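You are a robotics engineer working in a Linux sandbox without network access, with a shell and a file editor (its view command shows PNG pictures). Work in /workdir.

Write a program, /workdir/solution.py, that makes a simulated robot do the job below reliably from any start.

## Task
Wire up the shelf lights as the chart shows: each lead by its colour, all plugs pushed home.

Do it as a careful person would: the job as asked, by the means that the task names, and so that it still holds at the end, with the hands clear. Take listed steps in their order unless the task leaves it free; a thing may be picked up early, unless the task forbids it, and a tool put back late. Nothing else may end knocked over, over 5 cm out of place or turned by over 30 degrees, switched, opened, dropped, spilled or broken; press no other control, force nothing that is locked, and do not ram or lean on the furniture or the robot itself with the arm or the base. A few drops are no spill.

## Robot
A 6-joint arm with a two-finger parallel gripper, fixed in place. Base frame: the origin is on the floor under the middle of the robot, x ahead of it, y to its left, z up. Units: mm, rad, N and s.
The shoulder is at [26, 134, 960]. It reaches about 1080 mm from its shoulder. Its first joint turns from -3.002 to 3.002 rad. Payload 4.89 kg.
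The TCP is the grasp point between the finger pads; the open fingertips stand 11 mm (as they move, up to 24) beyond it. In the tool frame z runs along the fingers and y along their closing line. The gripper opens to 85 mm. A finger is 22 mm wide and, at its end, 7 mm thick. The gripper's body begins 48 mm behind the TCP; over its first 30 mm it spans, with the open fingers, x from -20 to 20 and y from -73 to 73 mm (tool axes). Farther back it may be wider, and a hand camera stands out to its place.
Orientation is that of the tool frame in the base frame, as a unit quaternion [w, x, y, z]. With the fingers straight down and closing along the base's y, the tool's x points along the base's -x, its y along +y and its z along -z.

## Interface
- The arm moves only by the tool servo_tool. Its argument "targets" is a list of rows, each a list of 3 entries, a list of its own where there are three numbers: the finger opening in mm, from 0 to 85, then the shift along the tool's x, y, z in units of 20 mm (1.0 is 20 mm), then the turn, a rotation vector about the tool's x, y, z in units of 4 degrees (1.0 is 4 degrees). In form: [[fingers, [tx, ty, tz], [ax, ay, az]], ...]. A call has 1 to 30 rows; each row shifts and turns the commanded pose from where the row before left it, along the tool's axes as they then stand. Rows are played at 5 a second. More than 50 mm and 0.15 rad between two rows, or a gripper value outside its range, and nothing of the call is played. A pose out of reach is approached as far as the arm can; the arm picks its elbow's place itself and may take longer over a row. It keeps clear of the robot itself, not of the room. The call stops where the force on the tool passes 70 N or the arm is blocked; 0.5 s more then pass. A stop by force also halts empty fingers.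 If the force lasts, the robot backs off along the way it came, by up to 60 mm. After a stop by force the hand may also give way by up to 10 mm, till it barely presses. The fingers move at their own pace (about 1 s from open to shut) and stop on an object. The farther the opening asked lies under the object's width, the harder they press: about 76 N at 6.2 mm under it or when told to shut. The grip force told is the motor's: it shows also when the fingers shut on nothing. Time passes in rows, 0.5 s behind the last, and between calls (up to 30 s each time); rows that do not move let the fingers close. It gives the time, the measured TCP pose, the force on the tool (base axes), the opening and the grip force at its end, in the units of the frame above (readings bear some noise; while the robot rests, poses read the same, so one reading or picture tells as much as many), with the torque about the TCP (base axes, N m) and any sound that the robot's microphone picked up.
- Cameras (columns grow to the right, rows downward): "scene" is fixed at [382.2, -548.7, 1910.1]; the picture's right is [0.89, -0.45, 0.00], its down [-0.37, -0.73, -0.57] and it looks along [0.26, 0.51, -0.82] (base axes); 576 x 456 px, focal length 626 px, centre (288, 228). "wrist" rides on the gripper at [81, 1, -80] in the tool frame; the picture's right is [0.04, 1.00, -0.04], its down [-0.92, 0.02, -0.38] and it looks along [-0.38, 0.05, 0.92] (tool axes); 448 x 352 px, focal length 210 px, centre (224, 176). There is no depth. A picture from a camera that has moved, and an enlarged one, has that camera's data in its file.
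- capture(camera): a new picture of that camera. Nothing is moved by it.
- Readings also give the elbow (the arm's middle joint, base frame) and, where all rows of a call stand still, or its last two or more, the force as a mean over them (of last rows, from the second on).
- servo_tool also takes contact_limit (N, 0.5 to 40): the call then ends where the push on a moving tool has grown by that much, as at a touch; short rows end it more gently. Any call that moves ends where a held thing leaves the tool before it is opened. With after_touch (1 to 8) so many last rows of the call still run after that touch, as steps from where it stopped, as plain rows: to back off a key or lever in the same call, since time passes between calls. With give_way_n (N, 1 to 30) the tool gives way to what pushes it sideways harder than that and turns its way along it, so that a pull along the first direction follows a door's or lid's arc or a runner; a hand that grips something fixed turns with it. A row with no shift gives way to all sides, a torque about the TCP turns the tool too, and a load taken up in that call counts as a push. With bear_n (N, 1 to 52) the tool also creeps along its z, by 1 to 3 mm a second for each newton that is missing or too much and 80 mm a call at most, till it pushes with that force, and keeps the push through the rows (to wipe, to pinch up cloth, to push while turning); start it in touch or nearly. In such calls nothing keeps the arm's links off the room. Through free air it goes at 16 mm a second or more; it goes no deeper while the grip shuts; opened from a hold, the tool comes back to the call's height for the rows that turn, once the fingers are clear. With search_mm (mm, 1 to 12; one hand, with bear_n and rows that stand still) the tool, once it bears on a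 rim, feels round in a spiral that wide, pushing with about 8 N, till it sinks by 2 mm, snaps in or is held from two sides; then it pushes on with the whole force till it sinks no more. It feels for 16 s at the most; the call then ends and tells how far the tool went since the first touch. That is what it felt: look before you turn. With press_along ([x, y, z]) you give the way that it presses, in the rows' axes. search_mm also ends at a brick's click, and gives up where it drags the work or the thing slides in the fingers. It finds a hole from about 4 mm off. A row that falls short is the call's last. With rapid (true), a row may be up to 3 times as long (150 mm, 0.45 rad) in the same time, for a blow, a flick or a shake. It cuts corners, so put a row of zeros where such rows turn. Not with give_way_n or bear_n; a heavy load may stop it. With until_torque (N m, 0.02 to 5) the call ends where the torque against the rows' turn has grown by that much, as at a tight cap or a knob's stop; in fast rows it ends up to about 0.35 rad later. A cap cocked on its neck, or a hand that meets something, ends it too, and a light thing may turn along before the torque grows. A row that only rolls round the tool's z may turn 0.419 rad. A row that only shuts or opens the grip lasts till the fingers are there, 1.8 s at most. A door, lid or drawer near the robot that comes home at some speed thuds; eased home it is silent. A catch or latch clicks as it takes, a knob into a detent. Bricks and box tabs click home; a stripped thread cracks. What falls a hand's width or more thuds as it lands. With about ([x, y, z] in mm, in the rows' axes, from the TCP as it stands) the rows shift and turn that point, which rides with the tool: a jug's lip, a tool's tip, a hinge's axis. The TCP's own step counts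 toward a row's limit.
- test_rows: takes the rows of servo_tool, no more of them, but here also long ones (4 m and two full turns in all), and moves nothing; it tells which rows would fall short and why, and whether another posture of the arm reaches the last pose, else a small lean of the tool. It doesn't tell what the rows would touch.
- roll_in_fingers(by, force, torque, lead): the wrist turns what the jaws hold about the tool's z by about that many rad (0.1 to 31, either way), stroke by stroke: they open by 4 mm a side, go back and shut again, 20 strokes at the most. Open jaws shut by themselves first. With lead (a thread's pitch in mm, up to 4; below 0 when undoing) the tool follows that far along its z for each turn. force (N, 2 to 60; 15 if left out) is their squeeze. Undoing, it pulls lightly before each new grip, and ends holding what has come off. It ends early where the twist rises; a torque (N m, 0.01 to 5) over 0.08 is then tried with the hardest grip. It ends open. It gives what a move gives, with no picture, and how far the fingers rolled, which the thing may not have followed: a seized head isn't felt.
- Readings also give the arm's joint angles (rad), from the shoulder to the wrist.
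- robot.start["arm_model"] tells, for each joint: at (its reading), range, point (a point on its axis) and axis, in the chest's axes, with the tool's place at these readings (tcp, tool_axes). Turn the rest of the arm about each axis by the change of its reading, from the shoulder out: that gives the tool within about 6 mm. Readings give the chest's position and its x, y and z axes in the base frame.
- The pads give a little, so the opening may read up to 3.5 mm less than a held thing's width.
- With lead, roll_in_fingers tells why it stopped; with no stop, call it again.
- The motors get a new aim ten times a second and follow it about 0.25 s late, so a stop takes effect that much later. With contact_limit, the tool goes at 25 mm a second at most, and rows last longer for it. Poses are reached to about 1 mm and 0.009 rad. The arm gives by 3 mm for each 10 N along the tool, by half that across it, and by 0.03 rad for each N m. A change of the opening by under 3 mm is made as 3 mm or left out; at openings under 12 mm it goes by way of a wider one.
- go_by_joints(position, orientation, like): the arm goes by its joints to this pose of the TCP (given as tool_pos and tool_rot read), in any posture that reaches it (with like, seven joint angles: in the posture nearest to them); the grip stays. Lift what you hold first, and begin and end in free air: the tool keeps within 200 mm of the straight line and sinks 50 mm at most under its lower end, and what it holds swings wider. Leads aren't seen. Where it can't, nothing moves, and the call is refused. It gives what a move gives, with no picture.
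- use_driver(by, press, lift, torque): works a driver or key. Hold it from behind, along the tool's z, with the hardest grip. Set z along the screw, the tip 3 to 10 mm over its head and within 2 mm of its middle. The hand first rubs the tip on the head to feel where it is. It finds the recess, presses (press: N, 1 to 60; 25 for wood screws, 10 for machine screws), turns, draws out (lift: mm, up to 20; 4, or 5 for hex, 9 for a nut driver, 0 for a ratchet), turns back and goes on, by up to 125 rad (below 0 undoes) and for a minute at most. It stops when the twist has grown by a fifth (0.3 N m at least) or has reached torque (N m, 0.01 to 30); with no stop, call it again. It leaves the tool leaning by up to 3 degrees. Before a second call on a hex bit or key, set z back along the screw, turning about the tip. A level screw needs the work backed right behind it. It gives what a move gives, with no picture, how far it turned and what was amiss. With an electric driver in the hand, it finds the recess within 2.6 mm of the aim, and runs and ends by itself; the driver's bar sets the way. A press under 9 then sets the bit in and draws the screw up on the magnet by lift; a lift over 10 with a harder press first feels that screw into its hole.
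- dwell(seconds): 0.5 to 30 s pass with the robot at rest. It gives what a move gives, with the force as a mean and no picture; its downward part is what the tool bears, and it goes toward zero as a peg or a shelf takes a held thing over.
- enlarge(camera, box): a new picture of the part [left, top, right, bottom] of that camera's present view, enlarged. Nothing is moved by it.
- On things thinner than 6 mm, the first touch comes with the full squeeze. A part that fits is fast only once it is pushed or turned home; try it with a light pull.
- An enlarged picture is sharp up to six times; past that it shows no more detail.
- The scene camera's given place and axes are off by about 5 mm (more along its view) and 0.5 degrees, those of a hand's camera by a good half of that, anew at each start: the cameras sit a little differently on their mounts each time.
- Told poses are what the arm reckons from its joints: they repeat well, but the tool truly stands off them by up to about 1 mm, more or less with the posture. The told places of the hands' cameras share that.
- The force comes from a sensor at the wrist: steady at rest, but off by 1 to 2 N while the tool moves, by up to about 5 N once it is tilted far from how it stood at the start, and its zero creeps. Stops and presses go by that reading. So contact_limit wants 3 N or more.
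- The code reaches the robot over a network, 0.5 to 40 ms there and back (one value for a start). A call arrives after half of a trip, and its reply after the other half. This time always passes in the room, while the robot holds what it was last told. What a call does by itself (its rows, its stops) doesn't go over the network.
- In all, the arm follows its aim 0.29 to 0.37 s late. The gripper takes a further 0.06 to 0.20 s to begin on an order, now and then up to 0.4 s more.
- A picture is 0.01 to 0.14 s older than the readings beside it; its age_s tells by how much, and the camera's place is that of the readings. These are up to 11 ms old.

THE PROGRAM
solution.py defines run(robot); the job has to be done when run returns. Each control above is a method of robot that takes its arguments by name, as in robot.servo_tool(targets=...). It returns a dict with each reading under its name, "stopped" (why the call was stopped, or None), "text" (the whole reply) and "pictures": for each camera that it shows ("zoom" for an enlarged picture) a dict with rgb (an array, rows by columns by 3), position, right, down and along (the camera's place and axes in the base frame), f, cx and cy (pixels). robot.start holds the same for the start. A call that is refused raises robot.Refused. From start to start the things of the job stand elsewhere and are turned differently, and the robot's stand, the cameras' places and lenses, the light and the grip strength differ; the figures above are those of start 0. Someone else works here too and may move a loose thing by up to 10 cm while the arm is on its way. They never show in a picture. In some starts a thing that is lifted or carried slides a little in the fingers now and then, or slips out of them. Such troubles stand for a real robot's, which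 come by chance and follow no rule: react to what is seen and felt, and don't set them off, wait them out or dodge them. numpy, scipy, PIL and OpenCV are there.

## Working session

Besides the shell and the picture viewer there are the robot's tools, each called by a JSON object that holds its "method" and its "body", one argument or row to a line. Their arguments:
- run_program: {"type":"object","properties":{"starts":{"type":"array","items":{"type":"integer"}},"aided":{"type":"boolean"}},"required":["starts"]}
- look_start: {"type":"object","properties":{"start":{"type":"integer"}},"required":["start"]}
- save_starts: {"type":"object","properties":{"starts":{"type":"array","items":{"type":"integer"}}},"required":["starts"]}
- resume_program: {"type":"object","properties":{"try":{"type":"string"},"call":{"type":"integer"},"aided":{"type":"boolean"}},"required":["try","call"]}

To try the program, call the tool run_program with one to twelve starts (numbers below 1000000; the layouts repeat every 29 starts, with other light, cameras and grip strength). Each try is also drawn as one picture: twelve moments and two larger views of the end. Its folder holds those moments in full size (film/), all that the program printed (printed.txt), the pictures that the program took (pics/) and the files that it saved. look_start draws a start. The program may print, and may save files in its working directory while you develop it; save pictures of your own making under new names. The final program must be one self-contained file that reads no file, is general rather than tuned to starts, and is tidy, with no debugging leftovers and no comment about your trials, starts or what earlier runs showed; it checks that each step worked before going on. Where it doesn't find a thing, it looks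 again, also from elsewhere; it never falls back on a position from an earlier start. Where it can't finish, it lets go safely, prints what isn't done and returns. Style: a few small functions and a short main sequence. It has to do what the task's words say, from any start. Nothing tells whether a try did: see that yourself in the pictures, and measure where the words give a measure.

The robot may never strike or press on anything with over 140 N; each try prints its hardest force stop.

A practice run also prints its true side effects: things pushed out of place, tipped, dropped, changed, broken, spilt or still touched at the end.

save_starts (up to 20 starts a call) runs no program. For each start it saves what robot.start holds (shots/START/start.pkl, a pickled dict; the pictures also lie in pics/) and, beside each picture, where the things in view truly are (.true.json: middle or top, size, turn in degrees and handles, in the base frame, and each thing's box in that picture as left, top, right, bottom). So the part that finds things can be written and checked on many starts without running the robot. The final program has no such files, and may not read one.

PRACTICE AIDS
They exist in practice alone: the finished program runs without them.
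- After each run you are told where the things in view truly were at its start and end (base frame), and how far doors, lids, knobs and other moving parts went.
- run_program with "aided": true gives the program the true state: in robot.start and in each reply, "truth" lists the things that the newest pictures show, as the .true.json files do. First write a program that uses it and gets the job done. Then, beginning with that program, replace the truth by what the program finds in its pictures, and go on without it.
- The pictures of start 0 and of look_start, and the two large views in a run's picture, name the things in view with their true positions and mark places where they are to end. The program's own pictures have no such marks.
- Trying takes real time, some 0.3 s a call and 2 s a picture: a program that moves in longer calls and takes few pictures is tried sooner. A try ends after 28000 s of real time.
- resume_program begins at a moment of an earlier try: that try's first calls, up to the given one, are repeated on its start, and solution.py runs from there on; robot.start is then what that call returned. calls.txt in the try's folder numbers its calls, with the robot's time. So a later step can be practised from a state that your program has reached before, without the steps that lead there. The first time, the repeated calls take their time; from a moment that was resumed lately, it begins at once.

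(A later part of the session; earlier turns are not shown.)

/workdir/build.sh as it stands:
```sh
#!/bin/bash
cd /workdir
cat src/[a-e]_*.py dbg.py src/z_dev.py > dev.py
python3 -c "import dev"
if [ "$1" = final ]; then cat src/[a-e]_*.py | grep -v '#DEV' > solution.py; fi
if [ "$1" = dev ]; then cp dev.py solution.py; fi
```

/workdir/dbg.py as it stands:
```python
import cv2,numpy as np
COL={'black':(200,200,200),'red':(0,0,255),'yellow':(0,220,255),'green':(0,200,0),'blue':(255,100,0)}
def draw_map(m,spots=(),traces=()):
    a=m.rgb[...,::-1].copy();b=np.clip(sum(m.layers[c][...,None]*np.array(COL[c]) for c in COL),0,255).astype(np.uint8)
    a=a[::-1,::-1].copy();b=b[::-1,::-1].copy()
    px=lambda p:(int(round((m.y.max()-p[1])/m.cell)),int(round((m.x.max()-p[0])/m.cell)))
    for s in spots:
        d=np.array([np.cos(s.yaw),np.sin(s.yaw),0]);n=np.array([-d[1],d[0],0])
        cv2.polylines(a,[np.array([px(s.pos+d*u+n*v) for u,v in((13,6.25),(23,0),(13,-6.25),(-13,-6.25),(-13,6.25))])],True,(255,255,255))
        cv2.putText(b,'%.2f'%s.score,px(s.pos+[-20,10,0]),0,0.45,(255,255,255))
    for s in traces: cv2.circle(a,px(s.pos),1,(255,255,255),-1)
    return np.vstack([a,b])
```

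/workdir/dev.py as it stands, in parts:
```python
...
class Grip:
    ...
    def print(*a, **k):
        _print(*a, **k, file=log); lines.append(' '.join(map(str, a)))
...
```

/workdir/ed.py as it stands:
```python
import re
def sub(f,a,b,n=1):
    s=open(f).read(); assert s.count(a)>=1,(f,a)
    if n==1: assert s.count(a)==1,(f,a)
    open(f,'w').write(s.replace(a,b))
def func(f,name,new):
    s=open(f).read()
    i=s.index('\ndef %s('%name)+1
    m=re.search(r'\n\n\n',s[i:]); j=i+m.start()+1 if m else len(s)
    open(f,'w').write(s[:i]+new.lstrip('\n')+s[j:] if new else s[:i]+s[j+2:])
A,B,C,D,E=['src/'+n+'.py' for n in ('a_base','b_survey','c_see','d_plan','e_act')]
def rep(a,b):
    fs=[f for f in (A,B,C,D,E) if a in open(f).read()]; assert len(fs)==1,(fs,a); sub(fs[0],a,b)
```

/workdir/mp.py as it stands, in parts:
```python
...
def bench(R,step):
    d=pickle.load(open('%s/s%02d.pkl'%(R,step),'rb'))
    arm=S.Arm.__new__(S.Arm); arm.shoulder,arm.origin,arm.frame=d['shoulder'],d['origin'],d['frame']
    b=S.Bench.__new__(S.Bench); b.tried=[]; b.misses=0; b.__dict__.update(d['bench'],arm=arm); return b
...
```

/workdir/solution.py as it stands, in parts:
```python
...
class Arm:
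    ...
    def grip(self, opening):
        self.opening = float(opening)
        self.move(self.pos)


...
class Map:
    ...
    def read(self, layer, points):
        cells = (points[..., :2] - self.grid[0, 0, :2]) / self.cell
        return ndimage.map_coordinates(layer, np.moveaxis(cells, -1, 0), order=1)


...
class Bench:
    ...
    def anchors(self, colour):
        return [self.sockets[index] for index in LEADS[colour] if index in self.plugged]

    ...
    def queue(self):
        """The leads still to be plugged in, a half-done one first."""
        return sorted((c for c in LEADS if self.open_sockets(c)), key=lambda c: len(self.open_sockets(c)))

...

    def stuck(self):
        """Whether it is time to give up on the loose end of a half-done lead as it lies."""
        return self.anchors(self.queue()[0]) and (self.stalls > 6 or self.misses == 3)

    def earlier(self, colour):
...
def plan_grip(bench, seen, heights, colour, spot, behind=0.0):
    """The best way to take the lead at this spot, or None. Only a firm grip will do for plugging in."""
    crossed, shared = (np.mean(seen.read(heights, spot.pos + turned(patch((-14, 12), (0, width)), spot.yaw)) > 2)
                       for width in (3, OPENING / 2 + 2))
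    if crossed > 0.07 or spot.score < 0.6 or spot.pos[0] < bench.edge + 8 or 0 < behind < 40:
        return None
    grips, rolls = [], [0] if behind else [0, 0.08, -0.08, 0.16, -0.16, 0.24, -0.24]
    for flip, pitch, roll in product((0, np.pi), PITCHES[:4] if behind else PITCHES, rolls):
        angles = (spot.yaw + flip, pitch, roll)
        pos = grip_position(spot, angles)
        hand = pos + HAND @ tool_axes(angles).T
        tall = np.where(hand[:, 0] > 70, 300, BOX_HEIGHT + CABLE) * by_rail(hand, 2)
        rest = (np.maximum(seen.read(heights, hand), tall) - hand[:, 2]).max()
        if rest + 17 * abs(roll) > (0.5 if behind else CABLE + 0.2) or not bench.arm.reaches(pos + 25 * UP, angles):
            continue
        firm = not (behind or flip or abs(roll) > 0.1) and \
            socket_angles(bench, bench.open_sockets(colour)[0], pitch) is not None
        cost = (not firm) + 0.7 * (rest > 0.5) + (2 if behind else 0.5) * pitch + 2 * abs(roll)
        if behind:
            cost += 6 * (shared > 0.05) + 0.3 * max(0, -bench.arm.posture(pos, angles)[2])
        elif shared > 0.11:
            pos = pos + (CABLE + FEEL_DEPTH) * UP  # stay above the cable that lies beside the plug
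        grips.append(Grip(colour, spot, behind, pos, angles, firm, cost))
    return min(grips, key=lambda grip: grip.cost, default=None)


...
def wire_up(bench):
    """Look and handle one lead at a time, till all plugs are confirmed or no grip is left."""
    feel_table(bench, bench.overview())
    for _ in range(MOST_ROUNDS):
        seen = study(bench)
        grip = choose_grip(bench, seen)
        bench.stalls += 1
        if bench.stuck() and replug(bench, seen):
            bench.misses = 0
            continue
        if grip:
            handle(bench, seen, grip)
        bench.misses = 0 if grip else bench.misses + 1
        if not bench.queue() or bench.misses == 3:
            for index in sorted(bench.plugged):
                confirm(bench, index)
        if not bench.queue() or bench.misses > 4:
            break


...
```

```bash
cd /workdir && cat src/a_*.py src/b_*.py src/c_*.py
```

```text
"""Wire the shelf lights.

The wrist camera measures the ten sockets. Then, round by round, it maps the leads on the table; the hand takes the next
plug and pushes it into its socket till it snaps, or first lays it where it can be gripped firmly.
"""
from dataclasses import dataclass, replace
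from itertools import product

import cv2
import numpy as np
from scipy import ndimage
from scipy.optimize import least_squares
from scipy.spatial.transform import Rotation

# Arm and camera

UP = np.array([0.0, 0.0, 1.0])
TOOL_LENGTH, WRIST_LINK, WRIST_OFFSET, FULL_STRETCH = 242, 100, 134, 810
CLEAR_HEIGHT = 200.0


def unit(v):
    return v / np.linalg.norm(v, axis=-1, keepdims=True)


def heading(yaw):
    return np.array([np.cos(yaw), np.sin(yaw), 0.0])


def yaw_of(v):
    return np.arctan2(v[1], v[0])


def wrap(angle, near=0.0):
    return near + (angle - near + np.pi) % (2 * np.pi) - np.pi


def tool_axes(angles):
    """Fingers down, facing along yaw, rolled about that heading and pitched forward."""
    yaw, pitch, roll = angles
    return Rotation.from_euler("ZXY", [yaw, roll, -pitch]).as_matrix() * [-1, 1, -1]


class Arm:
    """Moves the tool in a level frame of choice; orientations are (yaw, pitch, roll)."""

    def __init__(self, robot):
        self.robot, self.opening, self.reply, self.heard_snap = robot, 85.0, robot.start, False
        self.shoulder = np.add(robot.start["chest position"], robot.start["arm_model"]["point"][0])
        self.set_frame(np.zeros(3), 0.0)

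    def set_frame(self, origin, yaw):
        self.origin, self.frame = origin, Rotation.from_euler("z", yaw).as_matrix()
        self.note(self.reply)

    def note(self, reply):
        self.reply, self.width = reply, reply["grip_width"]
        self.pos = (reply["tool_pos"] - self.origin) @ self.frame
        self.force = reply["wrist_force"] @ self.frame
        self.axes = self.frame.T @ Rotation.from_quat(np.roll(reply["tool_rot"], -1)).as_matrix()
        yaw, roll, pitch = Rotation.from_matrix(self.axes * [-1, 1, -1]).as_euler("ZXY")
        self.angles = self.unwound(self.pos, (yaw, -pitch, roll))

    def posture(self, pos, angles):
        """For a pose: the arm's bearing, its stretch and the cosine of its last joint's angle."""
        axes = tool_axes(angles)
        wrist = pos - TOOL_LENGTH * axes[:, 2] - (self.shoulder - self.origin) @ self.frame
        bearing = yaw_of(wrist) - np.arcsin(min(1, WRIST_OFFSET / np.hypot(*wrist[:2])))
        across = heading(bearing + np.pi / 2)
        link = unit(np.cross(axes[:, 2], across))
        return bearing, np.linalg.norm(wrist - WRIST_LINK * link - WRIST_OFFSET * across), -axes[:, 0] @ link

    def reaches(self, pos, angles):
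        _, stretch, twist = self.posture(pos, angles)
        return 200 < stretch < FULL_STRETCH - 7 and twist > np.cos(2.9)

    def unwound(self, pos, angles):
        return np.array([wrap(angles[0], self.posture(pos, angles)[0]), *angles[1:]])

    def drawn_in(self, pos, angles):
        for _ in range(4):
            bearing, stretch, _ = self.posture(pos, angles)
            pos = pos - max(0, stretch - FULL_STRETCH) * heading(bearing)
        return pos

    def rows(self, pos, angles, step):
        """Servo rows along a straight line, which bows inward where the arm is too short for it."""
        shift, twist = pos - self.pos, self.unwound(pos, angles) - self.angles
        length = np.linalg.norm(shift)
        shares = np.linspace(0, 1, int(max(length / step, length / 45 + np.linalg.norm(twist) / 0.12)) + 2)
        axes = [tool_axes(self.angles + twist * share) for share in shares]
        places = [self.drawn_in(self.pos + shift * share, self.angles + twist * share) for share in shares[1:]]
        return [[self.opening, list(a.T @ move / 20), list(Rotation.from_matrix(a.T @ b).as_rotvec(degrees=True) / 4)]
                for a, b, move in zip(axes, axes[1:], np.diff([self.pos, *places], axis=0))]

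    def move(self, pos, angles=None, step=40.0, rest=2, **options):
        """Go to the pose; False if something stopped the move."""
        rows = self.rows(pos, self.angles if angles is None else angles, step)
        rows += [[self.opening, [0, 0, 0], [0, 0, 0]]] * rest
        for i in range(0, len(rows), 30):
            self.note(self.robot.servo_tool(targets=rows[i:i + 30], **options))
            self.heard_snap |= "snap" in self.reply["text"].partition("heard:")[2].split("\n")[0]
            if self.reply["stopped"]:
                return False
        return True

    def travel(self, pos, angles):
        """Go to the pose, if it is far then by way of a height that clears the leads."""
        if np.linalg.norm((pos - self.pos)[:2]) > 70:
            for below, turn in ((self.pos, self.angles), (pos, angles)):
                if below[2] < CLEAR_HEIGHT - 10:
                    self.move(np.array([*below[:2], CLEAR_HEIGHT]), turn, rest=0)
        self.move(pos, angles)

    def grip(self, opening):
        self.opening = float(opening)
        self.move(self.pos)


@dataclass
class View:
    """A wrist picture; the columns of axes are its right, down and along."""
    rgb: np.ndarray
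    pos: np.ndarray
    axes: np.ndarray
    f: float
    centre: np.ndarray

    def corrected(self, error):
        return replace(self, pos=self.pos + self.axes @ error[:3],
                       axes=self.axes @ Rotation.from_rotvec(error[3:] / 1000).as_matrix())

    def in_frame(self, origin, frame):
        return replace(self, pos=(self.pos - origin) @ frame, axes=frame.T @ self.axes)

    def project(self, points):
        local = (points - self.pos) @ self.axes
        return self.centre + self.f * local[..., :2] / np.maximum(local[..., 2:], 1)

    def on_level(self, pixels, z):
        ray = (pixels - self.centre) / self.f @ self.axes[:, :2].T + self.axes[:, 2]
        return self.pos + ray * (z - self.pos[2]) / ray[..., 2:]

    def sample(self, points, image=None):
        return cv2.remap(self.rgb if image is None else image, self.project(points).astype(np.float32), None,
                         cv2.INTER_LINEAR, borderMode=cv2.BORDER_REPLICATE)


def view_of(picture):
    axes = np.column_stack([picture[name] for name in ("right", "down", "along")])
    return View(picture["rgb"], np.array(picture["position"]), axes, picture["f"],
                np.array([picture["cx"], picture["cy"]]) - 0.5)


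class Camera:
    def __init__(self, robot, arm):
        self.robot, self.arm, self.error = robot, arm, np.zeros(6)
        self.mount = view_of(robot.start["pictures"]["wrist"]).in_frame(arm.pos, arm.axes)
        self.size = np.array(self.mount.rgb.shape[1::-1])

    def aim(self, target, distance, *choices):
        """Put the target amid what the fingers leave free, in the first orientation that is in reach."""
        sight = self.mount.pos + distance * np.array([-0.2, 0, 0.98])
        poses = [(target - tool_axes(angles) @ sight, angles) for angles in choices]
        self.arm.travel(*next((pose for pose in poses if self.arm.reaches(*pose)), poses[-1]))

    def pixels(self, points):
        return self.mount.corrected(self.error).project((points - self.arm.pos) @ self.arm.axes)

    def zoom(self, pixel, times):
        half = self.size / 2 / times
        pixel = np.clip(pixel, half, self.size - half)
        box = [int(round(v)) for v in (*(pixel - half), *(pixel + half))]
        view = view_of(self.robot.enlarge(camera="wrist", box=box)["pictures"]["zoom"])
        return view.corrected(self.error).in_frame(self.arm.origin, self.arm.frame)

    def shows(self, view, points):
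        """Which points lie in the picture and not behind the nearly shut fingers."""
        pixels, ray = view.project(points), (points - view.pos) @ self.arm.axes
        ahead, aside = -ray[..., 0] / ray[..., 2], np.abs(ray[..., 1] / ray[..., 2])
        return np.all((pixels > 0) & (pixels < self.size - 1), axis=-1) & (ahead < np.where(aside < 0.45, 0.56, 0.9))


# Finding the sockets

# The sockets from the left: supply out, switch in and out, splitter in and 1 to 3, lamps 1 to 3.
SOCKET_SPACING = np.array([671.0, 582, 538, 446, 398, 356, 314, 200, 100, 0])


def log_grey(rgb, blur):
    return np.log(cv2.GaussianBlur(rgb.astype(np.float32).mean(axis=2), (0, 0), blur) + 10)


def dark_dots(view, z):
    """Lone dark dots, as points on the level z, and their contrast."""
    grey, contrast = log_grey(view.rgb, 1.2), 0
    for radius in (6, 9):
        ring = cv2.circle(np.zeros((19, 19), np.uint8), (9, 9), radius, 1)
        low, high = cv2.erode(grey, ring), cv2.dilate(grey, ring)
        contrast = np.maximum(contrast, low - grey - 0.7 * (high - low))
    contrast = cv2.GaussianBlur(contrast, (0, 0), 1.5)
    rows, cols = np.nonzero((contrast == ndimage.maximum_filter(contrast, 11)) & (contrast > 0.05))
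    return view.on_level(np.column_stack([cols, rows]), z), contrast[rows, cols]


def socket_row(views, z):
    """The sockets of the splitter and the lamps as they appear on the level z, or None."""
    dots, contrast = (np.concatenate(part) for part in zip(*(dark_dots(view, z) for view in views)))
    best, best_score = None, 0
    for first in dots:
        for last in dots:
            length = np.linalg.norm(first - last)
            if first[1] - last[1] < 0.7 * length or not 280 < length < 700:
                continue
            row = last + np.outer(SOCKET_SPACING[3:] / SOCKET_SPACING[3], first - last)
            gaps = np.linalg.norm(row[:, None] - dots, axis=2)
            hit = gaps.min(axis=1) < 0.012 * length
            score = contrast[gaps.argmin(axis=1)[hit]].sum()
            if hit.sum() >= 6 and score > best_score:
                best, best_score = row, score
    return best


def sight_row(camera, target, distance, angles):
    camera.aim(target, distance, angles)
    row = camera.pixels(target)[1]
    views = [camera.zoom([column, row], 2) for column in (0, camera.size[0])]
    return views[0].pos, socket_row(views, target[2])


def find_sockets(robot, camera):
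    """Search for the sockets from place to place; each time two sightings agree, give their rough places."""
    scene = view_of(robot.start["pictures"]["scene"])
    middle = scene.on_level(scene.centre, robot.start["chest position"][2] - 180)
    for shift in ((100, -70), (100, -200), (100, 60), (200, -100), (20, -100), (180, 40), (180, -240)):
        eye, row = sight_row(camera, middle + [*shift, 0], 370, (0, 0.65, 0))
        if row is None:
            continue
        yaw = np.arctan2(row[-1, 0] - row[0, 0], row[0, 1] - row[-1, 1])
        eye2, row2 = sight_row(camera, row[2], 340, (yaw - 0.4, 0.85, 0))
        if row2 is None:
            continue
        rays, rays2 = (row - eye) / (row - eye)[:, 2:], (row2 - eye2) / (row2 - eye2)[:, 2:]
        rise = np.sum((row2 - row) * (rays - rays2)) / np.sum((rays - rays2) ** 2)
        row, row2 = row + rise * rays, row2 + rise * rays2
        if np.abs(row - row2).max() < 10:
            yield row2[-1] + np.outer(SOCKET_SPACING / SOCKET_SPACING[3], row2[0] - row2[-1])


def socket_pixel(view, guess, left):
    """The pixel of the socket's round rim near the guess, or None."""
    steps = np.arange(-110, 111) * 0.125
    grid = guess + steps[None, :, None] * left + steps[:, None, None] * UP
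    slope = np.array(np.gradient(log_grey(view.sample(grid), 1.2)))
    slope /= np.linalg.norm(slope, axis=0) + 0.015
    offset = np.mgrid[-32:33, -32:33]
    distance = np.linalg.norm(offset, axis=0) + 1e-9
    score = 0
    for radius in range(21, 28):
        ring = np.exp(-(distance - radius) ** 2 / 2)
        score = np.maximum(score, sum(cv2.filter2D(s, -1, o / distance * ring / ring.sum())
                                      for s, o in zip(slope, offset)))
    return view.project(grid.reshape(-1, 3)[score.argmax()]) if score.max() > 0.55 else None


def adjust(sightings, sockets):
    """Fit the camera's mounting error and the sockets, which lie in a level line, to the sightings."""
    def misfit(x):
        points = sockets + x[6:].reshape(-1, 3)
        forward = np.cross(unit(points[0] - points[-1]), UP)
        spread = points - points.mean(axis=0)
        seen = [(view.corrected(x[:6]).project(points[i]) - pixel) * np.linalg.norm(points[i] - view.pos) / view.f
                for i, view, pixel in sightings]
        return np.concatenate([*seen, spread @ UP, spread @ forward, 0.08 * x[:3], 0.04 * x[3:6], 0.005 * x[6:]])

    fit = least_squares(misfit, np.zeros(6 + sockets.size), loss="soft_l1", f_scale=0.3)
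    good = np.linalg.norm(fit.fun[:2 * len(sightings)].reshape(-1, 2), axis=1) < 1
    counts = np.bincount([s[0] for s, ok in zip(sightings, good) if ok], minlength=len(sockets))
    print('\nBA',fit.x[:6],counts,len(good)-good.sum(),np.median(abs(fit.fun[:2*len(good)])),abs(fit.x[6:]).reshape(-1,3).max(0)) #DEV
    return fit.x[:6], sockets + fit.x[6:].reshape(-1, 3), counts


def measure_sockets(camera, sockets):
    """Look at every socket from several sides; this also calibrates the camera."""
    left = unit(sockets[0] - sockets[-1])
    yaw = np.arctan2(-left[0], left[1])
    sightings = []
    for index, turn, pitch in ((4, 0, 0.85), (1, 0.5, 0.4), (1, 0, 0.85), (1, -0.4, 0.7), (4, -0.9, 0.35),
                               (5, 0, 0.25), (5, 0.9, 0.35), (8, -0.6, 0.5), (8, 0, 0.85), (9, 0.4, 0.5)):
        camera.aim(sockets[index], 190, (yaw + turn, pitch, 0))
        for i, (socket, pixel) in enumerate(zip(sockets, camera.pixels(sockets))):
            if np.linalg.norm(socket - sockets[index]) < 170 and np.all((pixel > 12) & (pixel < camera.size - 12)):
                view = camera.zoom(pixel, 6)
                found = socket_pixel(view, socket, left)
                if found is not None:
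                    sightings.append((i, view, found))
    error, sockets, counts = adjust(sightings, sockets)
    if counts.min() < 1 or counts.sum() < 18:
        return None
    camera.error = error
    return sockets


# Seeing the leads

# From here on, places are in the bench frame: its origin is on the table under the socket of lamp 3,
# x points into the sockets and y runs to the left along the rail.
RAIL_ENDS, TABLE_ENDS = (-45, 762), (-255, 885)
BOX_HEIGHT, SOCKET_HEIGHT = 58.0, 35.0
PLUG_RADIUS, BODY_HALF, PIN_LENGTH, CABLE = 6.25, 13.0, 9.5, 4.3
# The chart: each colour's two sockets in the order of plugging, and the lead's length from plug to plug.
LEADS = {"black": (0, 1), "red": (2, 3), "blue": (9, 6), "green": (8, 5), "yellow": (7, 4)}
LENGTHS = {"black": 282, "red": 282, "blue": 442, "green": 402, "yellow": 362}
LOOP_DEPTH = 128.0


def patch(along, across, spacing=1.0):
    """Points that fill a rectangle and its mirror image across the x axis."""
    a, b = (np.linspace(*span, int((span[1] - span[0]) / spacing) + 1) for span in (along, across))
    return np.array([(x, side * y, 0) for x in a for y in b for side in (1, -1)])


def turned(points, yaw):
    return points @ Rotation.from_euler("z", yaw).as_matrix().T


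def by_rail(points, margin):
    x, y = points[..., 0], points[..., 1]
    return (x > -margin) & (y > RAIL_ENDS[0] - margin) & (y < RAIL_ENDS[1] + margin)


def apart(points, other):
    """The distance as seen from above."""
    return np.linalg.norm(points[..., :2] - other[..., :2], axis=-1)


def disc(size):
    return cv2.getStructuringElement(cv2.MORPH_ELLIPSE, (int(size) | 1,) * 2)


def ramp(value, zero, one):
    return np.clip((value - zero) / (one - zero), 0, 1)


@dataclass
class Spot:
    """A plug's middle or a point of a cable, with the direction toward the lead's end."""
    pos: np.ndarray
    yaw: float
    score: float = 1.0

    def reversed(self):
        return Spot(self.pos, self.yaw + np.pi)


class Map:
    """How much each point of a level grid looks like each lead."""

    def __init__(self, low, high, z, cell):
        self.cell = cell
        self.grid = np.stack(np.broadcast_arrays(*np.mgrid[low[0]:high[0]:cell, low[1]:high[1]:cell], z), axis=-1)
        self.x, self.y = self.grid[..., 0], self.grid[..., 1]
        self.layers = {colour: np.zeros(self.x.shape, np.float32) for colour in LEADS}
        self.range = np.full(self.x.shape, np.inf)
        self.rgb = np.zeros(self.grid.shape, np.uint8) #DEV

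    def add(self, view, usable):
        if usable.sum() < 100:
            return
        rgb = view.sample(self.grid)
        distance = np.where(usable, np.linalg.norm(self.grid - view.pos, axis=2), np.inf)
        nearer = distance < self.range
        self.range[nearer] = distance[nearer]
        self.rgb[nearer] = rgb[nearer] #DEV
        rgb[~usable] = np.median(rgb[usable], axis=0)
        for colour, layer in colour_layers(rgb, self.cell).items():
            self.layers[colour][nearer] = layer[nearer]
        self.layers["black"][by_rail(self.grid, 12)] = 0  # the rail's shadow

    def read(self, layer, points):
        cells = (points[..., :2] - self.grid[0, 0, :2]) / self.cell
        return ndimage.map_coordinates(layer, np.moveaxis(cells, -1, 0), order=1)


def colour_layers(rgb, cell):
    """Tell the leads by their hue and by how they stand out from the table round them."""
    def tones(image):
        log = np.log(cv2.GaussianBlur(image.astype(np.float32), (0, 0), 0.7) + 8)
        return np.array([log[..., 0] - log[..., 1], log[..., 1] - log[..., 2], log.max(axis=2)])

    red, yellow, light = own = tones(rgb)
    redder, yellower, lighter = own - tones(cv2.medianBlur(rgb, int(90 / cell) | 1))
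    bright = ramp(light, 5.4, 5.5)  # where the picture is overexposed, blue looks cyan and yellow white
    layers = {
        "red": ramp(redder, 0.12, 0.28) * ramp(red - yellow, 0, 0.15) * ramp(lighter + redder, -0.2, 0.1),
        "yellow": ramp(yellower, 0.12, 0.3) * ramp(yellow - red, 0, 0.15) * ramp(lighter + yellower, -0.05, 0.2)
        * ramp(red, -0.15, -0.07),
        "green": ramp(red, -0.08, -0.2) * ramp(redder, -0.12, -0.25) * ramp(yellow - 0.06 * bright, -0.05, 0.05),
        "blue": ramp(red + yellow - 0.18 * bright, -0.25, -0.45) * ramp(yellow - 0.14 * bright, -0.05, -0.15),
    }
    glare = bright * ramp(lighter - redder + 0.3 * yellower, 0.05, 0.13) \
        * ramp(red, -0.12, -0.06) * ramp(yellow, -0.03, 0.03)
    layers["yellow"] = np.maximum(layers["yellow"], glare * cv2.dilate(layers["yellow"], disc(17 / cell)))
    coloured = cv2.dilate(np.maximum.reduce(list(layers.values())), disc(5))
    greyer = np.clip(-redder - yellower, -0.4, 0.4) / np.clip(np.median(red + yellow), 0.25, 0.5)
    layers["black"] = ramp(np.minimum(-lighter, 0.7) + 0.75 * greyer, 0.6, 0.9) * (1 - coloured) * (1 - bright)
    return {colour: cv2.morphologyEx(layer, cv2.MORPH_CLOSE, disc(7 / cell)) for colour, layer in layers.items()}


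# Parts of an outline with their weights: the colour is expected in some and not in the others.
PLUG_OUTLINE = [(patch((-12.5, 12.5), (0.75, 5.75), 1.25), 0.8), (patch((-21, -14), (0.5, 2.5)), 0.1),
                (patch((-34, -24), (0.5, 0.5)), 0.1), (patch((-12, 12), (7, 9), 2), -0.35),
                (patch((14, 18), (3.5, 6)), -0.15), (patch((-19, -15), (5, 6.5)), -0.1),
                (patch((16, 28), (0.5, 1.5)), -0.1)]
SEATED_OUTLINE = [(patch((-12.5, -1), (0.75, 5.75), 1.25), 0.7), (patch((-22.5, -14), (0.5, 2.5)), 0.3),
                  (patch((-12, -1), (7, 9), 2), -0.3), (patch((-20, -13.5), (5, 6.5)), -0.2),
                  (patch((-30, -23.5), (3, 4)), -0.1)]
CABLE_OUTLINE = [(patch((-12, 12), (0.5, 1.5)), 1.0), (patch((-12, 12), (3, 5)), -0.7)]


def fit_outline(seen, colour, outline, pos, yaws, reach):
    """The best place for the outline within reach of pos, from coarse to fine."""
    points = np.concatenate([part for part, _ in outline])
    weights = np.concatenate([np.full(len(part), weight / len(part)) for part, weight in outline])
    for spread in (0.14, 0.05, 0.02, 0):
        places = pos + patch((-reach, reach), (0, reach), reach / 2)
        scores = np.array([seen.read(seen.layers[colour], places[:, None] + turned(points, yaw)) @ weights
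                           for yaw in yaws])
        i, j = np.unravel_index(scores.argmax(), scores.shape)
        pos, yaws, reach = places[j], yaws[i] + np.linspace(-spread, spread, 5), reach / 2.5
    return Spot(pos, yaws[0], scores.max())


def find_plugs(seen, colour):
    """The plugs of this colour, the clearest first."""
    thick = cv2.GaussianBlur(seen.layers[colour], (0, 0), 5 / seen.cell)
    fits, plugs = [], []
    while thick.max() > 0.5 and len(fits) < 8:
        peak = seen.grid.reshape(-1, 3)[thick.argmax()]
        fits.append(fit_outline(seen, colour, PLUG_OUTLINE, peak, np.arange(24) * np.pi / 12, 6))
        thick[np.hypot(seen.x - peak[0], seen.y - peak[1]) < 22] = 0
    for plug in sorted(fits, key=lambda fit: -fit.score):
        if plug.score > 0.62 and all(np.linalg.norm(plug.pos - other.pos) > 35 for other in plugs):
            plugs.append(plug)
    return plugs


def trace_cable(seen, colour, start):
    """Spots every 6 mm along the cable, backward from this one."""
    spots, reach, bends = [start], np.arange(2, 26, 2.0), np.linspace(-0.5, 0.5, 21)
    while len(spots) * 6 < LENGTHS[colour] - 48:
        last = spots[-1]
        ways = np.array([heading(last.yaw + bend) for bend in bends])
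        scores = seen.read(seen.layers[colour], last.pos - reach[:, None, None] * ways).mean(axis=0)
        best = np.argmax(ndimage.gaussian_filter1d(scores, 1) - 0.3 * bends ** 2)
        if scores[best] < 0.15:
            break
        spots.append(Spot(last.pos - 6 * ways[best], last.yaw + bends[best], 1.5 * scores[best]))
    return spots


def far_end(seen, colour, start, length):
    """The point so far backward along the lead, which is taken to run straight where it is not seen."""
    cable = trace_cable(seen, colour, start)[:int(length / 6) + 1]
    return cable[-1].pos - (length + 6 - 6 * len(cable)) * heading(cable[-1].yaw)
```

```bash
cd /workdir && python3 - <<'EOF'
from ed import *
rep("        elif shared > 0.11:\n","        elif shared > 0.11 and abs(roll) < 0.1:\n")
rep('''    def stuck(self):
        """Whether it is time to give up on the loose end of a half-done lead as it lies."""
        return self.anchors(self.queue()[0]) and (self.stalls > 6 or self.misses == 3)
''','''    def stuck(self, grip):
        """Whether to give up on the loose end of a half-done lead as it lies, with this grip on offer."""
        promising = grip and grip.firm and grip.cost < 1
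        return self.anchors(self.queue()[0]) and (self.stalls > 6 or self.misses == 3) and not promising
''')
rep("if bench.stuck() and replug","if bench.stuck(grip) and replug")
EOF
./build.sh final && grep -c DEV solution.py; awk 'length>120' solution.py | wc -l; grep -n "open(\|pickle\|truth" solution.py; python3 -m pyflakes solution.py 2>&1 | head; wc -l solution.py; cp solution.py final_v11.py; rm -rf src_v11; cp -r src src_v11; python3 - <<'EOF'
import re,ast
s=open('/workdir/solution.py').read()
t=ast.parse(s)
names=[n.name for n in ast.walk(t) if isinstance(n,(ast.FunctionDef,ast.ClassDef))]
for n in t.body:
    if isinstance(n,ast.Assign):
        for x in ast.walk(n.targets[0]):
            if isinstance(x,ast.Name): names.append(x.id)
print([n for n in names if len(re.findall(r'\b'+n+r'\b',s))<2])
EOF
```

```text
0
0
python3.13: No module named pyflakes
1144 solution.py
[]
```

{"method": "run_program", "body": {
  "starts": [320000,320001,320002,320003,320004,320005,320006,320007,320008,320009,320010,320011]
}}

```text
start 320000: the program ran to its end; ended at 1189 s after 563 calls; force stops 0; side effects: none; picture: runs/056_start320000/film.png
truly, at the start (base frame, mm): black lead middle [585.0, 23.0, 753.0]; black plug middle [510.0, 142.0, 756.0], turned -152.0 degrees; black plug middle [636.0, -107.0, 756.0], turned 26.0 degrees; red lead middle [646.0, 94.0, 753.0]; red plug middle [628.0, 235.0, 756.0], turned 179.0 degrees; red plug middle [668.0, -44.0, 756.0], turned -3.0 degrees; yellow lead middle [593.0, 489.0, 752.0]; yellow plug middle [557.0, 667.0, 756.0], turned -168.0 degrees; yellow plug middle [613.0, 313.0, 756.0], turned -13.0 degrees; green lead middle [561.0, 387.0, 752.0]; green plug middle [547.0, 584.0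, 756.0], turned -164.0 degrees; green plug middle [574.0, 199.0, 756.0], turned 15.0 degrees; blue lead middle [530.0, 482.0, 753.0]; blue plug middle [476.0, 697.0, 756.0], turned 19.0 degrees; blue plug middle [590.0, 268.0, 756.0], turned -107.0 degrees
truly, at the end (base frame, mm): black lead middle [521.0, 617.0, 777.0]; black plug middle [588.0, 675.0, 785.0], turned 82.0 degrees; black plug middle [602.0, 589.0, 785.0], turned -85.0 degrees; red lead middle [544.0, 481.0, 775.0]; red plug middle [610.0, 544.0, 785.0], turned 97.0 degrees; red plug middle [624.0, 457.0, 785.0], turned -96.0 degrees; yellow lead middle [564.0, 293.0, 770.0]; yellow plug middle [631.0, 407.0, 785.0], turned 99.0 degrees; yellow plug middle [662.0, 211.0, 785.0], turned 99.0 degrees; green lead middle [583.0, 223.0, 767.0]; green plug middle [638.0, 364.0, 785.0], turned -78.0 degrees; green plug middle [679.0, 112.0, 785.0], turned 128.0 degrees; blue lead middle [588.0, 154.0, 765.0]; blue plug middle [645.0, 320.0, 785.0], turned -72.0 degrees; blue plug middle [694.0, 14.0, 785.0], turned -106.0 degrees; wiring chart middle [900.0, 410.0, 880.0], turned -92.0 degrees
All ten plugs are home.

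start 320001: the program ran to its end; ended at 1115 s after 538 calls; force stops 0; side effects: none; picture: runs/056_start320001/film.png
truly, at the start (base frame, mm): black lead middle [582.0, 3.0, 733.0]; black plug middle [609.0, 138.0, 736.0], turned -20.0 degrees; black plug middle [618.0, -126.0, 736.0], turned -153.0 degrees; red lead middle [707.0, 24.0, 733.0]; red plug middle [740.0, 146.0, 736.0], turned -175.0 degrees; red plug middle [597.0, -37.0, 736.0], turned -94.0 degrees; yellow lead middle [830.0, 490.0, 733.0]; yellow plug middle [874.0, 664.0, 736.0], turned 154.0 degrees; yellow plug middle [807.0, 312.0, 736.0], turned -11.0 degrees; green lead middle [704.0, 248.0, 733.0]; green plug middle [710.0, 449.0, 736.0], turned -4.0 degrees; green plug middle [695.0, 47.0, 736.0], turned 176.0 degrees; blue lead middle [780.0, 438.0, 733.0]; blue plug middle [842.0, 651.0, 736.0], turned -11.0 degrees; blue plug middle [722.0, 225.0, 736.0], turned 152.0 degrees
truly, at the end (base frame, mm): black lead middle [793.0, 540.0, 756.0]; black plug middle [878.0, 569.0, 765.0], turned 77.0 degrees; black plug middle [858.0, 483.0, 765.0], turned -104.0 degrees; red lead middle [764.0, 405.0, 755.0]; red plug middle [848.0, 439.0, 765.0], turned 66.0 degrees; red plug middle [828.0, 351.0, 765.0], turned -107.0 degrees; yellow lead middle [712.0, 223.0, 749.0]; yellow plug middle [817.0, 304.0, 765.0], turned -102.0 degrees; yellow plug middle [772.0, 110.0, 766.0], turned -30.0 degrees; green lead middle [699.0, 149.0, 749.0]; green plug middle [807.0, 262.0, 766.0], turned -179.0 degrees; green plug middle [750.0, 13.0, 765.0], turned -134.0 degrees; blue lead middle [684.0, 89.0, 746.0]; blue plug middle [798.0, 220.0, 765.0], turned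 -102.0 degrees; blue plug middle [727.0, -85.0, 765.0], turned -144.0 degrees
All ten plugs are home.

start 320002: the program ran to its end; ended at 1026 s after 529 calls; force stops 0; side effects: none; picture: runs/056_start320002/film.png
truly, at the start (base frame, mm): black lead middle [672.0, -212.0, 742.0]; black plug middle [714.0, -80.0, 745.0], turned -23.0 degrees; black plug middle [696.0, -341.0, 745.0], turned -146.0 degrees; red lead middle [717.0, -141.0, 742.0]; red plug middle [718.0, -6.0, 745.0], turned 22.0 degrees; red plug middle [703.0, -278.0, 745.0], turned 3.0 degrees; yellow lead middle [755.0, 298.0, 742.0]; yellow plug middle [817.0, 457.0, 745.0], turned -40.0 degrees; yellow plug middle [743.0, 124.0, 745.0], turned 167.0 degrees; green lead middle [677.0, 211.0, 742.0]; green plug middle [741.0, 402.0, 745.0], turned -18.0 degrees; green plug middle [641.0, 14.0, 745.0], turned 178.0 degrees; blue lead middle [675.0, 335.0, 741.0]; blue plug middle [708.0, 553.0, 745.0], turned -12.0 degrees; blue plug middle [609.0, 129.0, 745.0], turned 153.0 degrees
truly, at the end (base frame, mm): black lead middle [767.0, 438.0, 766.0]; black plug middle [850.0, 470.0, 775.0], turned -103.0 degrees; black plug middle [834.0, 384.0, 775.0], turned -97.0 degrees; red lead middle [742.0, 304.0, 764.0]; red plug middle [826.0, 339.0, 774.0], turned -72.0 degrees; red plug middle [809.0, 252.0, 775.0], turned -99.0 degrees; yellow lead middle [698.0, 123.0, 759.0]; yellow plug middle [800.0, 203.0, 775.0], turned -102.0 degrees; yellow plug middle [763.0, 8.0, 775.0], turned 70.0 degrees; green lead middle [686.0, 54.0, 757.0]; green plug middle [792.0, 160.0, 775.0], turned -118.0 degrees; green plug middle [745.0, -90.0, 775.0], turned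 57.0 degrees; blue lead middle [674.0, -19.0, 755.0]; blue plug middle [783.0, 117.0, 775.0], turned -119.0 degrees; blue plug middle [726.0, -189.0, 774.0], turned -131.0 degrees
All ten plugs are home.

start 320003: the program ran to its end; ended at 1137 s after 549 calls; force stops 0; side effects: none; picture: runs/056_start320003/film.png
truly, at the start (base frame, mm): black lead middle [475.0, 249.0, 742.0]; black plug middle [435.0, 384.0, 745.0], turned -168.0 degrees; black plug middle [513.0, 113.0, 745.0], turned 20.0 degrees; red lead middle [515.0, 344.0, 742.0]; red plug middle [523.0, 484.0, 745.0], turned 173.0 degrees; red plug middle [501.0, 204.0, 745.0], turned 0.0 degrees; yellow lead middle [425.0, 785.0, 742.0]; yellow plug middle [450.0, 951.0, 745.0], turned 155.0 degrees; yellow plug middle [493.0, 641.0, 746.0], turned 30.0 degrees; green lead middle [505.0, 500.0, 742.0]; green plug middle [510.0, 699.0, 745.0], turned 3.0 degrees; green plug middle [539.0, 306.0, 746.0], turned -121.0 degrees; blue lead middle [354.0, 647.0, 741.0]; blue plug middle [344.0, 865.0, 745.0], turned -168.0 degrees; blue plug middle [410.0, 448.0, 745.0], turned 60.0 degrees
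truly, at the end (base frame, mm): black lead middle [421.0, 826.0, 764.0]; black plug middle [485.0, 887.0, 774.0], turned 97.0 degrees; black plug middle [504.0, 800.0, 774.0], turned -83.0 degrees; red lead middle [447.0, 708.0, 768.0]; red plug middle [512.0, 758.0, 775.0], turned 171.0 degrees; red plug middle [532.0, 668.0, 774.0], turned -82.0 degrees; yellow lead middle [484.0, 499.0, 759.0]; yellow plug middle [542.0, 620.0, 774.0], turned -73.0 degrees; yellow plug middle [583.0, 426.0, 774.0], turned 105.0 degrees; green lead middle [497.0, 437.0, 755.0]; green plug middle [551.0, 579.0, 774.0], turned -75.0 degrees; green plug middle [604.0, 329.0, 774.0], turned -95.0 degrees; blue lead middle [513.0, 370.0, 755.0]; blue plug middle [560.0, 538.0, 774.0], turned -86.0 degrees; blue plug middle [626.0, 231.0, 774.0], turned 169.0 degrees
The yellow lead caught on something; looking again.
The yellow lead caught on something; looking again.
The yellow lead caught on something; looking again.
All ten plugs are home.

start 320004: the program ran to its end; ended at 969 s after 468 calls; force stops 0; side effects: none; picture: runs/056_start320004/film.png
truly, at the start (base frame, mm): black lead middle [591.0, 125.0, 748.0]; black plug middle [529.0, 247.0, 751.0], turned -133.0 degrees; black plug middle [613.0, -10.0, 751.0], turned -14.0 degrees; red lead middle [663.0, 158.0, 747.0]; red plug middle [605.0, 271.0, 751.0], turned -118.0 degrees; red plug middle [667.0, 19.0, 750.0], turned 3.0 degrees; yellow lead middle [629.0, 634.0, 747.0]; yellow plug middle [673.0, 796.0, 750.0], turned -31.0 degrees; yellow plug middle [632.0, 473.0, 750.0], turned 177.0 degrees; green lead middle [593.0, 515.0, 748.0]; green plug middle [589.0, 715.0,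 750.0], turned 156.0 degrees; green plug middle [606.0, 314.0, 750.0], turned 7.0 degrees; blue lead middle [583.0, 626.0, 749.0]; blue plug middle [536.0, 835.0, 751.0], turned -144.0 degrees; blue plug middle [585.0, 420.0, 751.0], turned -27.0 degrees
truly, at the end (base frame, mm): black lead middle [628.0, 703.0, 770.0]; black plug middle [703.0, 750.0, 779.0], turned 89.0 degrees; black plug middle [702.0, 662.0, 779.0], turned 92.0 degrees; red lead middle [626.0, 569.0, 768.0]; red plug middle [702.0, 618.0, 779.0], turned 86.0 degrees; red plug middle [701.0, 526.0, 779.0], turned -89.0 degrees; yellow lead middle [617.0, 378.0, 763.0]; yellow plug middle [701.0, 478.0, 779.0], turned -90.0 degrees; yellow plug middle [698.0, 280.0, 779.0], turned -83.0 degrees; green lead middle [617.0, 310.0, 760.0]; green plug middle [700.0, 436.0, 779.0], turned -83.0 degrees; green plug middle [698.0, 180.0, 779.0], turned -97.0 degrees; blue lead middle [626.0, 230.0, 760.0]; blue plug middle [700.0, 393.0, 779.0], turned -82.0 degrees; blue plug middle [697.0, 80.0, 779.0], turned 89.0 degrees; wiring chart middle [924.0, 291.0, 875.0], turned -88.0 degrees
All ten plugs are home.

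start 320005: the program ran to its end; ended at 1087 s after 530 calls; force stops 0; side effects: none; picture: runs/056_start320005/film.png
truly, at the start (base frame, mm): black lead middle [465.0, 51.0, 749.0]; black plug middle [474.0, 188.0, 753.0], turned -5.0 degrees; black plug middle [506.0, -67.0, 753.0], turned -138.0 degrees; red lead middle [628.0, 71.0, 750.0]; red plug middle [600.0, 206.0, 753.0], turned -151.0 degrees; red plug middle [627.0, -69.0, 753.0], turned -9.0 degrees; yellow lead middle [495.0, 506.0, 749.0]; yellow plug middle [514.0, 679.0, 753.0], turned -21.0 degrees; yellow plug middle [524.0, 329.0, 753.0], turned 9.0 degrees; green lead middle [544.0, 236.0, 749.0]; green plug middle [612.0, 410.0, 753.0], turned -38.0 degrees; green plug middle [573.0, 44.0, 753.0], turned -162.0 degrees; blue lead middle [437.0, 629.0, 749.0]; blue plug middle [478.0, 828.0, 753.0], turned -48.0 degrees; blue plug middle [498.0, 423.0, 753.0], turned -149.0 degrees
truly, at the end (base frame, mm): black lead middle [545.0, 650.0, 773.0]; black plug middle [618.0, 704.0, 782.0], turned -83.0 degrees; black plug middle [621.0, 616.0, 782.0], turned -88.0 degrees; red lead middle [551.0, 522.0, 774.0]; red plug middle [625.0, 571.0, 782.0], turned 65.0 degrees; red plug middle [628.0, 481.0, 782.0], turned -16.0 degrees; yellow lead middle [552.0, 328.0, 767.0]; yellow plug middle [632.0, 432.0, 782.0], turned -90.0 degrees; yellow plug middle [642.0, 234.0, 782.0], turned 100.0 degrees; green lead middle [559.0, 261.0, 764.0]; green plug middle [633.0, 389.0, 783.0], turned -164.0 degrees; green plug middle [647.0, 134.0, 782.0], turned -88.0 degrees; blue lead middle [561.0, 185.0, 762.0]; blue plug middle [636.0, 346.0, 782.0], turned -83.0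 degrees; blue plug middle [652.0, 34.0, 782.0], turned -117.0 degrees
The green lead did not stay in its socket; looking again.
All ten plugs are home.

start 320006: the program ran to its end; ended at 1208 s after 591 calls; force stops 0; side effects: none; picture: runs/056_start320006/film.png
truly, at the start (base frame, mm): black lead middle [533.0, 247.0, 741.0]; black plug middle [455.0, 355.0, 744.0], turned 33.0 degrees; black plug middle [560.0, 118.0, 744.0], turned 173.0 degrees; red lead middle [575.0, 289.0, 741.0]; red plug middle [486.0, 375.0, 744.0], turned 49.0 degrees; red plug middle [616.0, 162.0, 744.0], turned -171.0 degrees; yellow lead middle [510.0, 658.0, 740.0]; yellow plug middle [454.0, 819.0, 744.0], turned -150.0 degrees; yellow plug middle [537.0, 480.0, 744.0], turned 53.0 degrees; green lead middle [512.0, 427.0, 741.0]; green plug middle [454.0, 608.0, 744.0], turned 2.0 degrees; green plug middle [620.0, 269.0, 744.0], turned 180.0 degrees; blue lead middle [337.0, 703.0, 738.0]; blue plug middle [400.0, 883.0, 744.0], turned -48.0 degrees; blue plug middle [433.0, 536.0, 744.0], turned -129.0 degrees
truly, at the end (base frame, mm): black lead middle [446.0, 761.0, 758.0]; black plug middle [506.0, 820.0, 772.0], turned 102.0 degrees; black plug middle [529.0, 733.0, 772.0], turned 106.0 degrees; red lead middle [485.0, 616.0, 764.0]; red plug middle [540.0, 692.0, 772.0], turned -73.0 degrees; red plug middle [564.0, 601.0, 773.0], turned 33.0 degrees; yellow lead middle [521.0, 437.0, 757.0]; yellow plug middle [576.0, 556.0, 772.0], turned -76.0 degrees; yellow plug middle [627.0, 365.0, 772.0], turned 87.0 degrees; green lead middle [543.0, 370.0, 754.0]; green plug middle [587.0, 516.0, 772.0], turned -75.0 degrees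; green plug middle [653.0, 268.0, 772.0], turned -78.0 degrees; blue lead middle [560.0, 302.0, 755.0]; blue plug middle [598.0, 476.0, 772.0], turned -74.0 degrees; blue plug middle [679.0, 172.0, 772.0], turned -85.0 degrees; wiring chart middle [827.0, 556.0, 863.0], turned -80.0 degrees
The black lead could not be gripped; looking again.
All ten plugs are home.

start 320007: the program ran to its end; ended at 1051 s after 515 calls; force stops 0; side effects: none; picture: runs/056_start320007/film.png
truly, at the start (base frame, mm): black lead middle [620.0, -110.0, 753.0]; black plug middle [599.0, 18.0, 756.0], turned -159.0 degrees; black plug middle [553.0, -221.0, 756.0], turned -47.0 degrees; red lead middle [701.0, -58.0, 753.0]; red plug middle [764.0, 66.0, 756.0], turned 153.0 degrees; red plug middle [691.0, -189.0, 756.0], turned 18.0 degrees; yellow lead middle [761.0, 380.0, 753.0]; yellow plug middle [783.0, 559.0, 756.0], turned 174.0 degrees; yellow plug middle [721.0, 204.0, 756.0], turned -10.0 degrees; green lead middle [739.0, 141.0, 753.0]; green plug middle [800.0, 316.0, 756.0], turned -167.0 degrees; green plug middle [642.0, -30.0, 757.0], turned -35.0 degrees; blue lead middle [732.0, 426.0, 753.0]; blue plug middle [774.0, 636.0, 756.0], turned -27.0 degrees; blue plug middle [648.0, 246.0, 756.0], turned 120.0 degrees
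truly, at the end (base frame, mm): black lead middle [770.0, 455.0, 776.0]; black plug middle [854.0, 488.0, 785.0], turned 76.0 degrees; black plug middle [835.0, 402.0, 785.0], turned 70.0 degrees; red lead middle [742.0, 326.0, 775.0]; red plug middle [825.0, 358.0, 785.0], turned -74.0 degrees; red plug middle [806.0, 269.0, 785.0], turned -96.0 degrees; yellow lead middle [691.0, 142.0, 770.0]; yellow plug middle [796.0, 222.0, 785.0], turned -106.0 degrees; yellow plug middle [753.0, 28.0, 785.0], turned 42.0 degrees; green lead middle [684.0, 79.0, 764.0]; green plug middle [786.0, 180.0, 786.0], turned 84.0 degrees; green plug middle [732.0, -69.0, 785.0], turned 72.0 degrees; blue lead middle [665.0, 4.0, 765.0]; blue plug middle [777.0, 138.0, 785.0], turned -87.0 degrees; blue plug middle [710.0, -167.0, 785.0], turned -140.0 degrees
All ten plugs are home.

start 320008: the program ran to its end; ended at 962 s after 492 calls; force stops 0; side effects: none; picture: runs/056_start320008/film.png
truly, at the start (base frame, mm): black lead middle [735.0, 13.0, 748.0]; black plug middle [720.0, 134.0, 751.0], turned -135.0 degrees; black plug middle [671.0, -109.0, 751.0], turned -28.0 degrees; red lead middle [660.0, 112.0, 748.0]; red plug middle [676.0, 253.0, 751.0], turned 161.0 degrees; red plug middle [641.0, -28.0, 751.0], turned -3.0 degrees; yellow lead middle [678.0, 614.0, 748.0]; yellow plug middle [584.0, 735.0, 751.0], turned -109.0 degrees; yellow plug middle [674.0, 440.0, 751.0], turned -5.0 degrees; green lead middle [624.0, 331.0, 748.0]; green plug middle [617.0, 517.0, 751.0], turned -29.0 degrees; green plug middle [612.0, 150.0, 751.0], turned -32.0 degrees; blue lead middle [552.0, 615.0, 747.0]; blue plug middle [534.0, 836.0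, 751.0], turned 9.0 degrees; blue plug middle [575.0, 394.0, 751.0], turned 178.0 degrees
truly, at the end (base frame, mm): black lead middle [616.0, 664.0, 772.0]; black plug middle [687.0, 719.0, 781.0], turned 95.0 degrees; black plug middle [695.0, 632.0, 781.0], turned 25.0 degrees; red lead middle [628.0, 531.0, 771.0]; red plug middle [700.0, 587.0, 781.0], turned 52.0 degrees; red plug middle [708.0, 499.0, 780.0], turned -88.0 degrees; yellow lead middle [639.0, 341.0, 764.0]; yellow plug middle [714.0, 449.0, 781.0], turned -86.0 degrees; yellow plug middle [733.0, 251.0, 781.0], turned 120.0 degrees; green lead middle [647.0, 271.0, 762.0]; green plug middle [718.0, 406.0, 781.0], turned -114.0 degrees; green plug middle [743.0, 152.0, 781.0], turned 104.0 degrees; blue lead middle [655.0, 199.0, 761.0]; blue plug middle [722.0, 362.0, 781.0], turned -98.0 degrees; blue plug middle [753.0, 52.0, 781.0], turned -99.0 degrees
All ten plugs are home.

start 320009: the program ran to its end; ended at 1118 s after 528 calls; force stops 0; side effects: none; picture: runs/056_start320009/film.png
truly, at the start (base frame, mm): black lead middle [513.0, 84.0, 746.0]; black plug middle [498.0, 224.0, 750.0], turned 173.0 degrees; black plug middle [520.0, -58.0, 750.0], turned 5.0 degrees; red lead middle [604.0, 32.0, 746.0]; red plug middle [595.0, 171.0, 750.0], turned -161.0 degrees; red plug middle [613.0, -109.0, 750.0], turned 11.0 degrees; yellow lead middle [658.0, 442.0, 746.0]; yellow plug middle [665.0, 615.0, 750.0], turned -15.0 degrees; yellow plug middle [676.0, 265.0, 750.0], turned 178.0 degrees; green lead middle [615.0, 385.0, 746.0]; green plug middle [594.0, 585.0, 750.0], turned 14.0 degrees; green plug middle [638.0, 184.0, 750.0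], turned 95.0 degrees; blue lead middle [563.0, 549.0, 746.0]; blue plug middle [637.0, 755.0, 750.0], turned -31.0 degrees; blue plug middle [537.0, 333.0, 750.0], turned -168.0 degrees
truly, at the end (base frame, mm): black lead middle [622.0, 654.0, 769.0]; black plug middle [701.0, 699.0, 779.0], turned 86.0 degrees; black plug middle [695.0, 612.0, 779.0], turned -123.0 degrees; red lead middle [613.0, 524.0, 767.0]; red plug middle [692.0, 566.0, 779.0], turned 35.0 degrees; red plug middle [686.0, 478.0, 779.0], turned -96.0 degrees; yellow lead middle [593.0, 329.0, 763.0]; yellow plug middle [682.0, 428.0, 779.0], turned -96.0 degrees; yellow plug middle [669.0, 230.0, 778.0], turned 160.0 degrees; green lead middle [587.0, 265.0, 760.0]; green plug middle [680.0, 384.0, 779.0], turned -101.0 degrees; green plug middle [661.0, 130.0, 779.0], turned 87.0 degrees; blue lead middle [584.0, 193.0, 759.0]; blue plug middle [677.0, 340.0, 779.0], turned -99.0 degrees; blue plug middle [656.0, 30.0, 779.0], turned -132.0 degrees; wiring chart middle [957.0, 331.0, 884.0], turned -85.0 degrees
All ten plugs are home.

start 320010: the program ran to its end; ended at 1216 s after 591 calls; force stops 0; side effects: none; picture: runs/056_start320010/film.png
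truly, at the start (base frame, mm): black lead middle [481.0, 193.0, 747.0]; black plug middle [448.0, 327.0, 750.0], turned -172.0 degrees; black plug middle [485.0, 57.0, 750.0], turned 2.0 degrees; red lead middle [558.0, 287.0, 747.0]; red plug middle [567.0, 427.0, 750.0], turned 1.0 degrees; red plug middle [558.0, 147.0, 750.0], turned 165.0 degrees; yellow lead middle [487.0, 695.0, 750.0]; yellow plug middle [451.0, 865.0, 750.0], turned 22.0 degrees; yellow plug middle [451.0, 524.0, 750.0], turned 159.0 degrees; green lead middle [494.0, 524.0, 747.0]; green plug middle [420.0, 711.0, 750.0], turned -164.0 degrees; green plug middle [584.0, 346.0, 751.0], turned -39.0 degrees; blue lead middle [495.0, 662.0, 747.0]; blue plug middle [482.0, 882.0, 750.0], turned 8.0 degrees; blue plug middle [510.0, 442.0, 750.0], turned -101.0 degrees
truly, at the end (base frame, mm): black lead middle [443.0, 754.0, 770.0]; black plug middle [506.0, 815.0, 778.0], turned 96.0 degrees; black plug middle [524.0, 727.0, 778.0], turned 31.0 degrees; red lead middle [466.0, 626.0, 776.0]; red plug middle [533.0, 685.0, 778.0], turned -79.0 degrees; red plug middle [550.0, 593.0, 779.0], turned -79.0 degrees; yellow lead middle [496.0, 434.0, 766.0]; yellow plug middle [559.0, 547.0, 779.0], turned -79.0 degrees; yellow plug middle [597.0, 353.0, 778.0], turned -79.0 degrees; green lead middle [511.0, 365.0, 760.0]; green plug middle [567.0, 506.0, 778.0], turned -80.0 degrees; green plug middle [616.0, 255.0, 778.0], turned -128.0 degrees; blue lead middle [526.0, 296.0, 759.0]; blue plug middle [575.0, 465.0, 778.0], turned -86.0 degrees; blue plug middle [635.0, 157.0, 778.0], turned -128.0 degrees
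The red lead could not be gripped; looking again.
All ten plugs are home.

start 320011: the program ran to its end; ended at 1115 s after 549 calls; force stops 0; side effects: none; picture: runs/056_start320011/film.png
truly, at the start (base frame, mm): black lead middle [544.0, 164.0, 752.0]; black plug middle [526.0, 296.0, 755.0], turned -155.0 degrees; black plug middle [508.0, 31.0, 755.0], turned -9.0 degrees; red lead middle [585.0, 148.0, 752.0]; red plug middle [622.0, 283.0, 755.0], turned -15.0 degrees; red plug middle [588.0, 14.0, 755.0], turned -158.0 degrees; yellow lead middle [572.0, 579.0, 752.0]; yellow plug middle [619.0, 742.0, 755.0], turned -27.0 degrees; yellow plug middle [597.0, 407.0, 755.0], turned 18.0 degrees; green lead middle [657.0, 345.0, 752.0]; green plug middle [650.0, 545.0, 755.0], turned 10.0 degrees; green plug middle [663.0, 144.0, 755.0], turned 173.0 degrees; blue lead middle [535.0, 632.0, 752.0]; blue plug middle [522.0, 849.0, 755.0], turned 10.0 degrees; blue plug middle [556.0, 416.0, 755.0], turned -158.0 degrees
truly, at the end (base frame, mm): black lead middle [608.0, 717.0, 774.0]; black plug middle [684.0, 763.0, 784.0], turned 90.0 degrees; black plug middle [683.0, 674.0, 784.0], turned -90.0 degrees; red lead middle [613.0, 588.0, 777.0]; red plug middle [683.0, 630.0, 784.0], turned -85.0 degrees; red plug middle [682.0, 538.0, 783.0], turned -112.0 degrees; yellow lead middle [597.0, 393.0, 768.0]; yellow plug middle [682.0, 490.0, 784.0], turned -92.0 degrees; yellow plug middle [680.0, 292.0, 784.0], turned -160.0 degrees; green lead middle [599.0, 322.0, 765.0]; green plug middle [682.0, 448.0, 784.0], turned -89.0 degrees; green plug middle [681.0, 192.0, 784.0], turned -93.0 degrees; blue lead middle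 [599.0, 248.0, 765.0]; blue plug middle [682.0, 405.0, 784.0], turned -63.0 degrees; blue plug middle [680.0, 92.0, 784.0], turned -102.0 degrees
The red lead could not be gripped; looking again.
All ten plugs are home.
```

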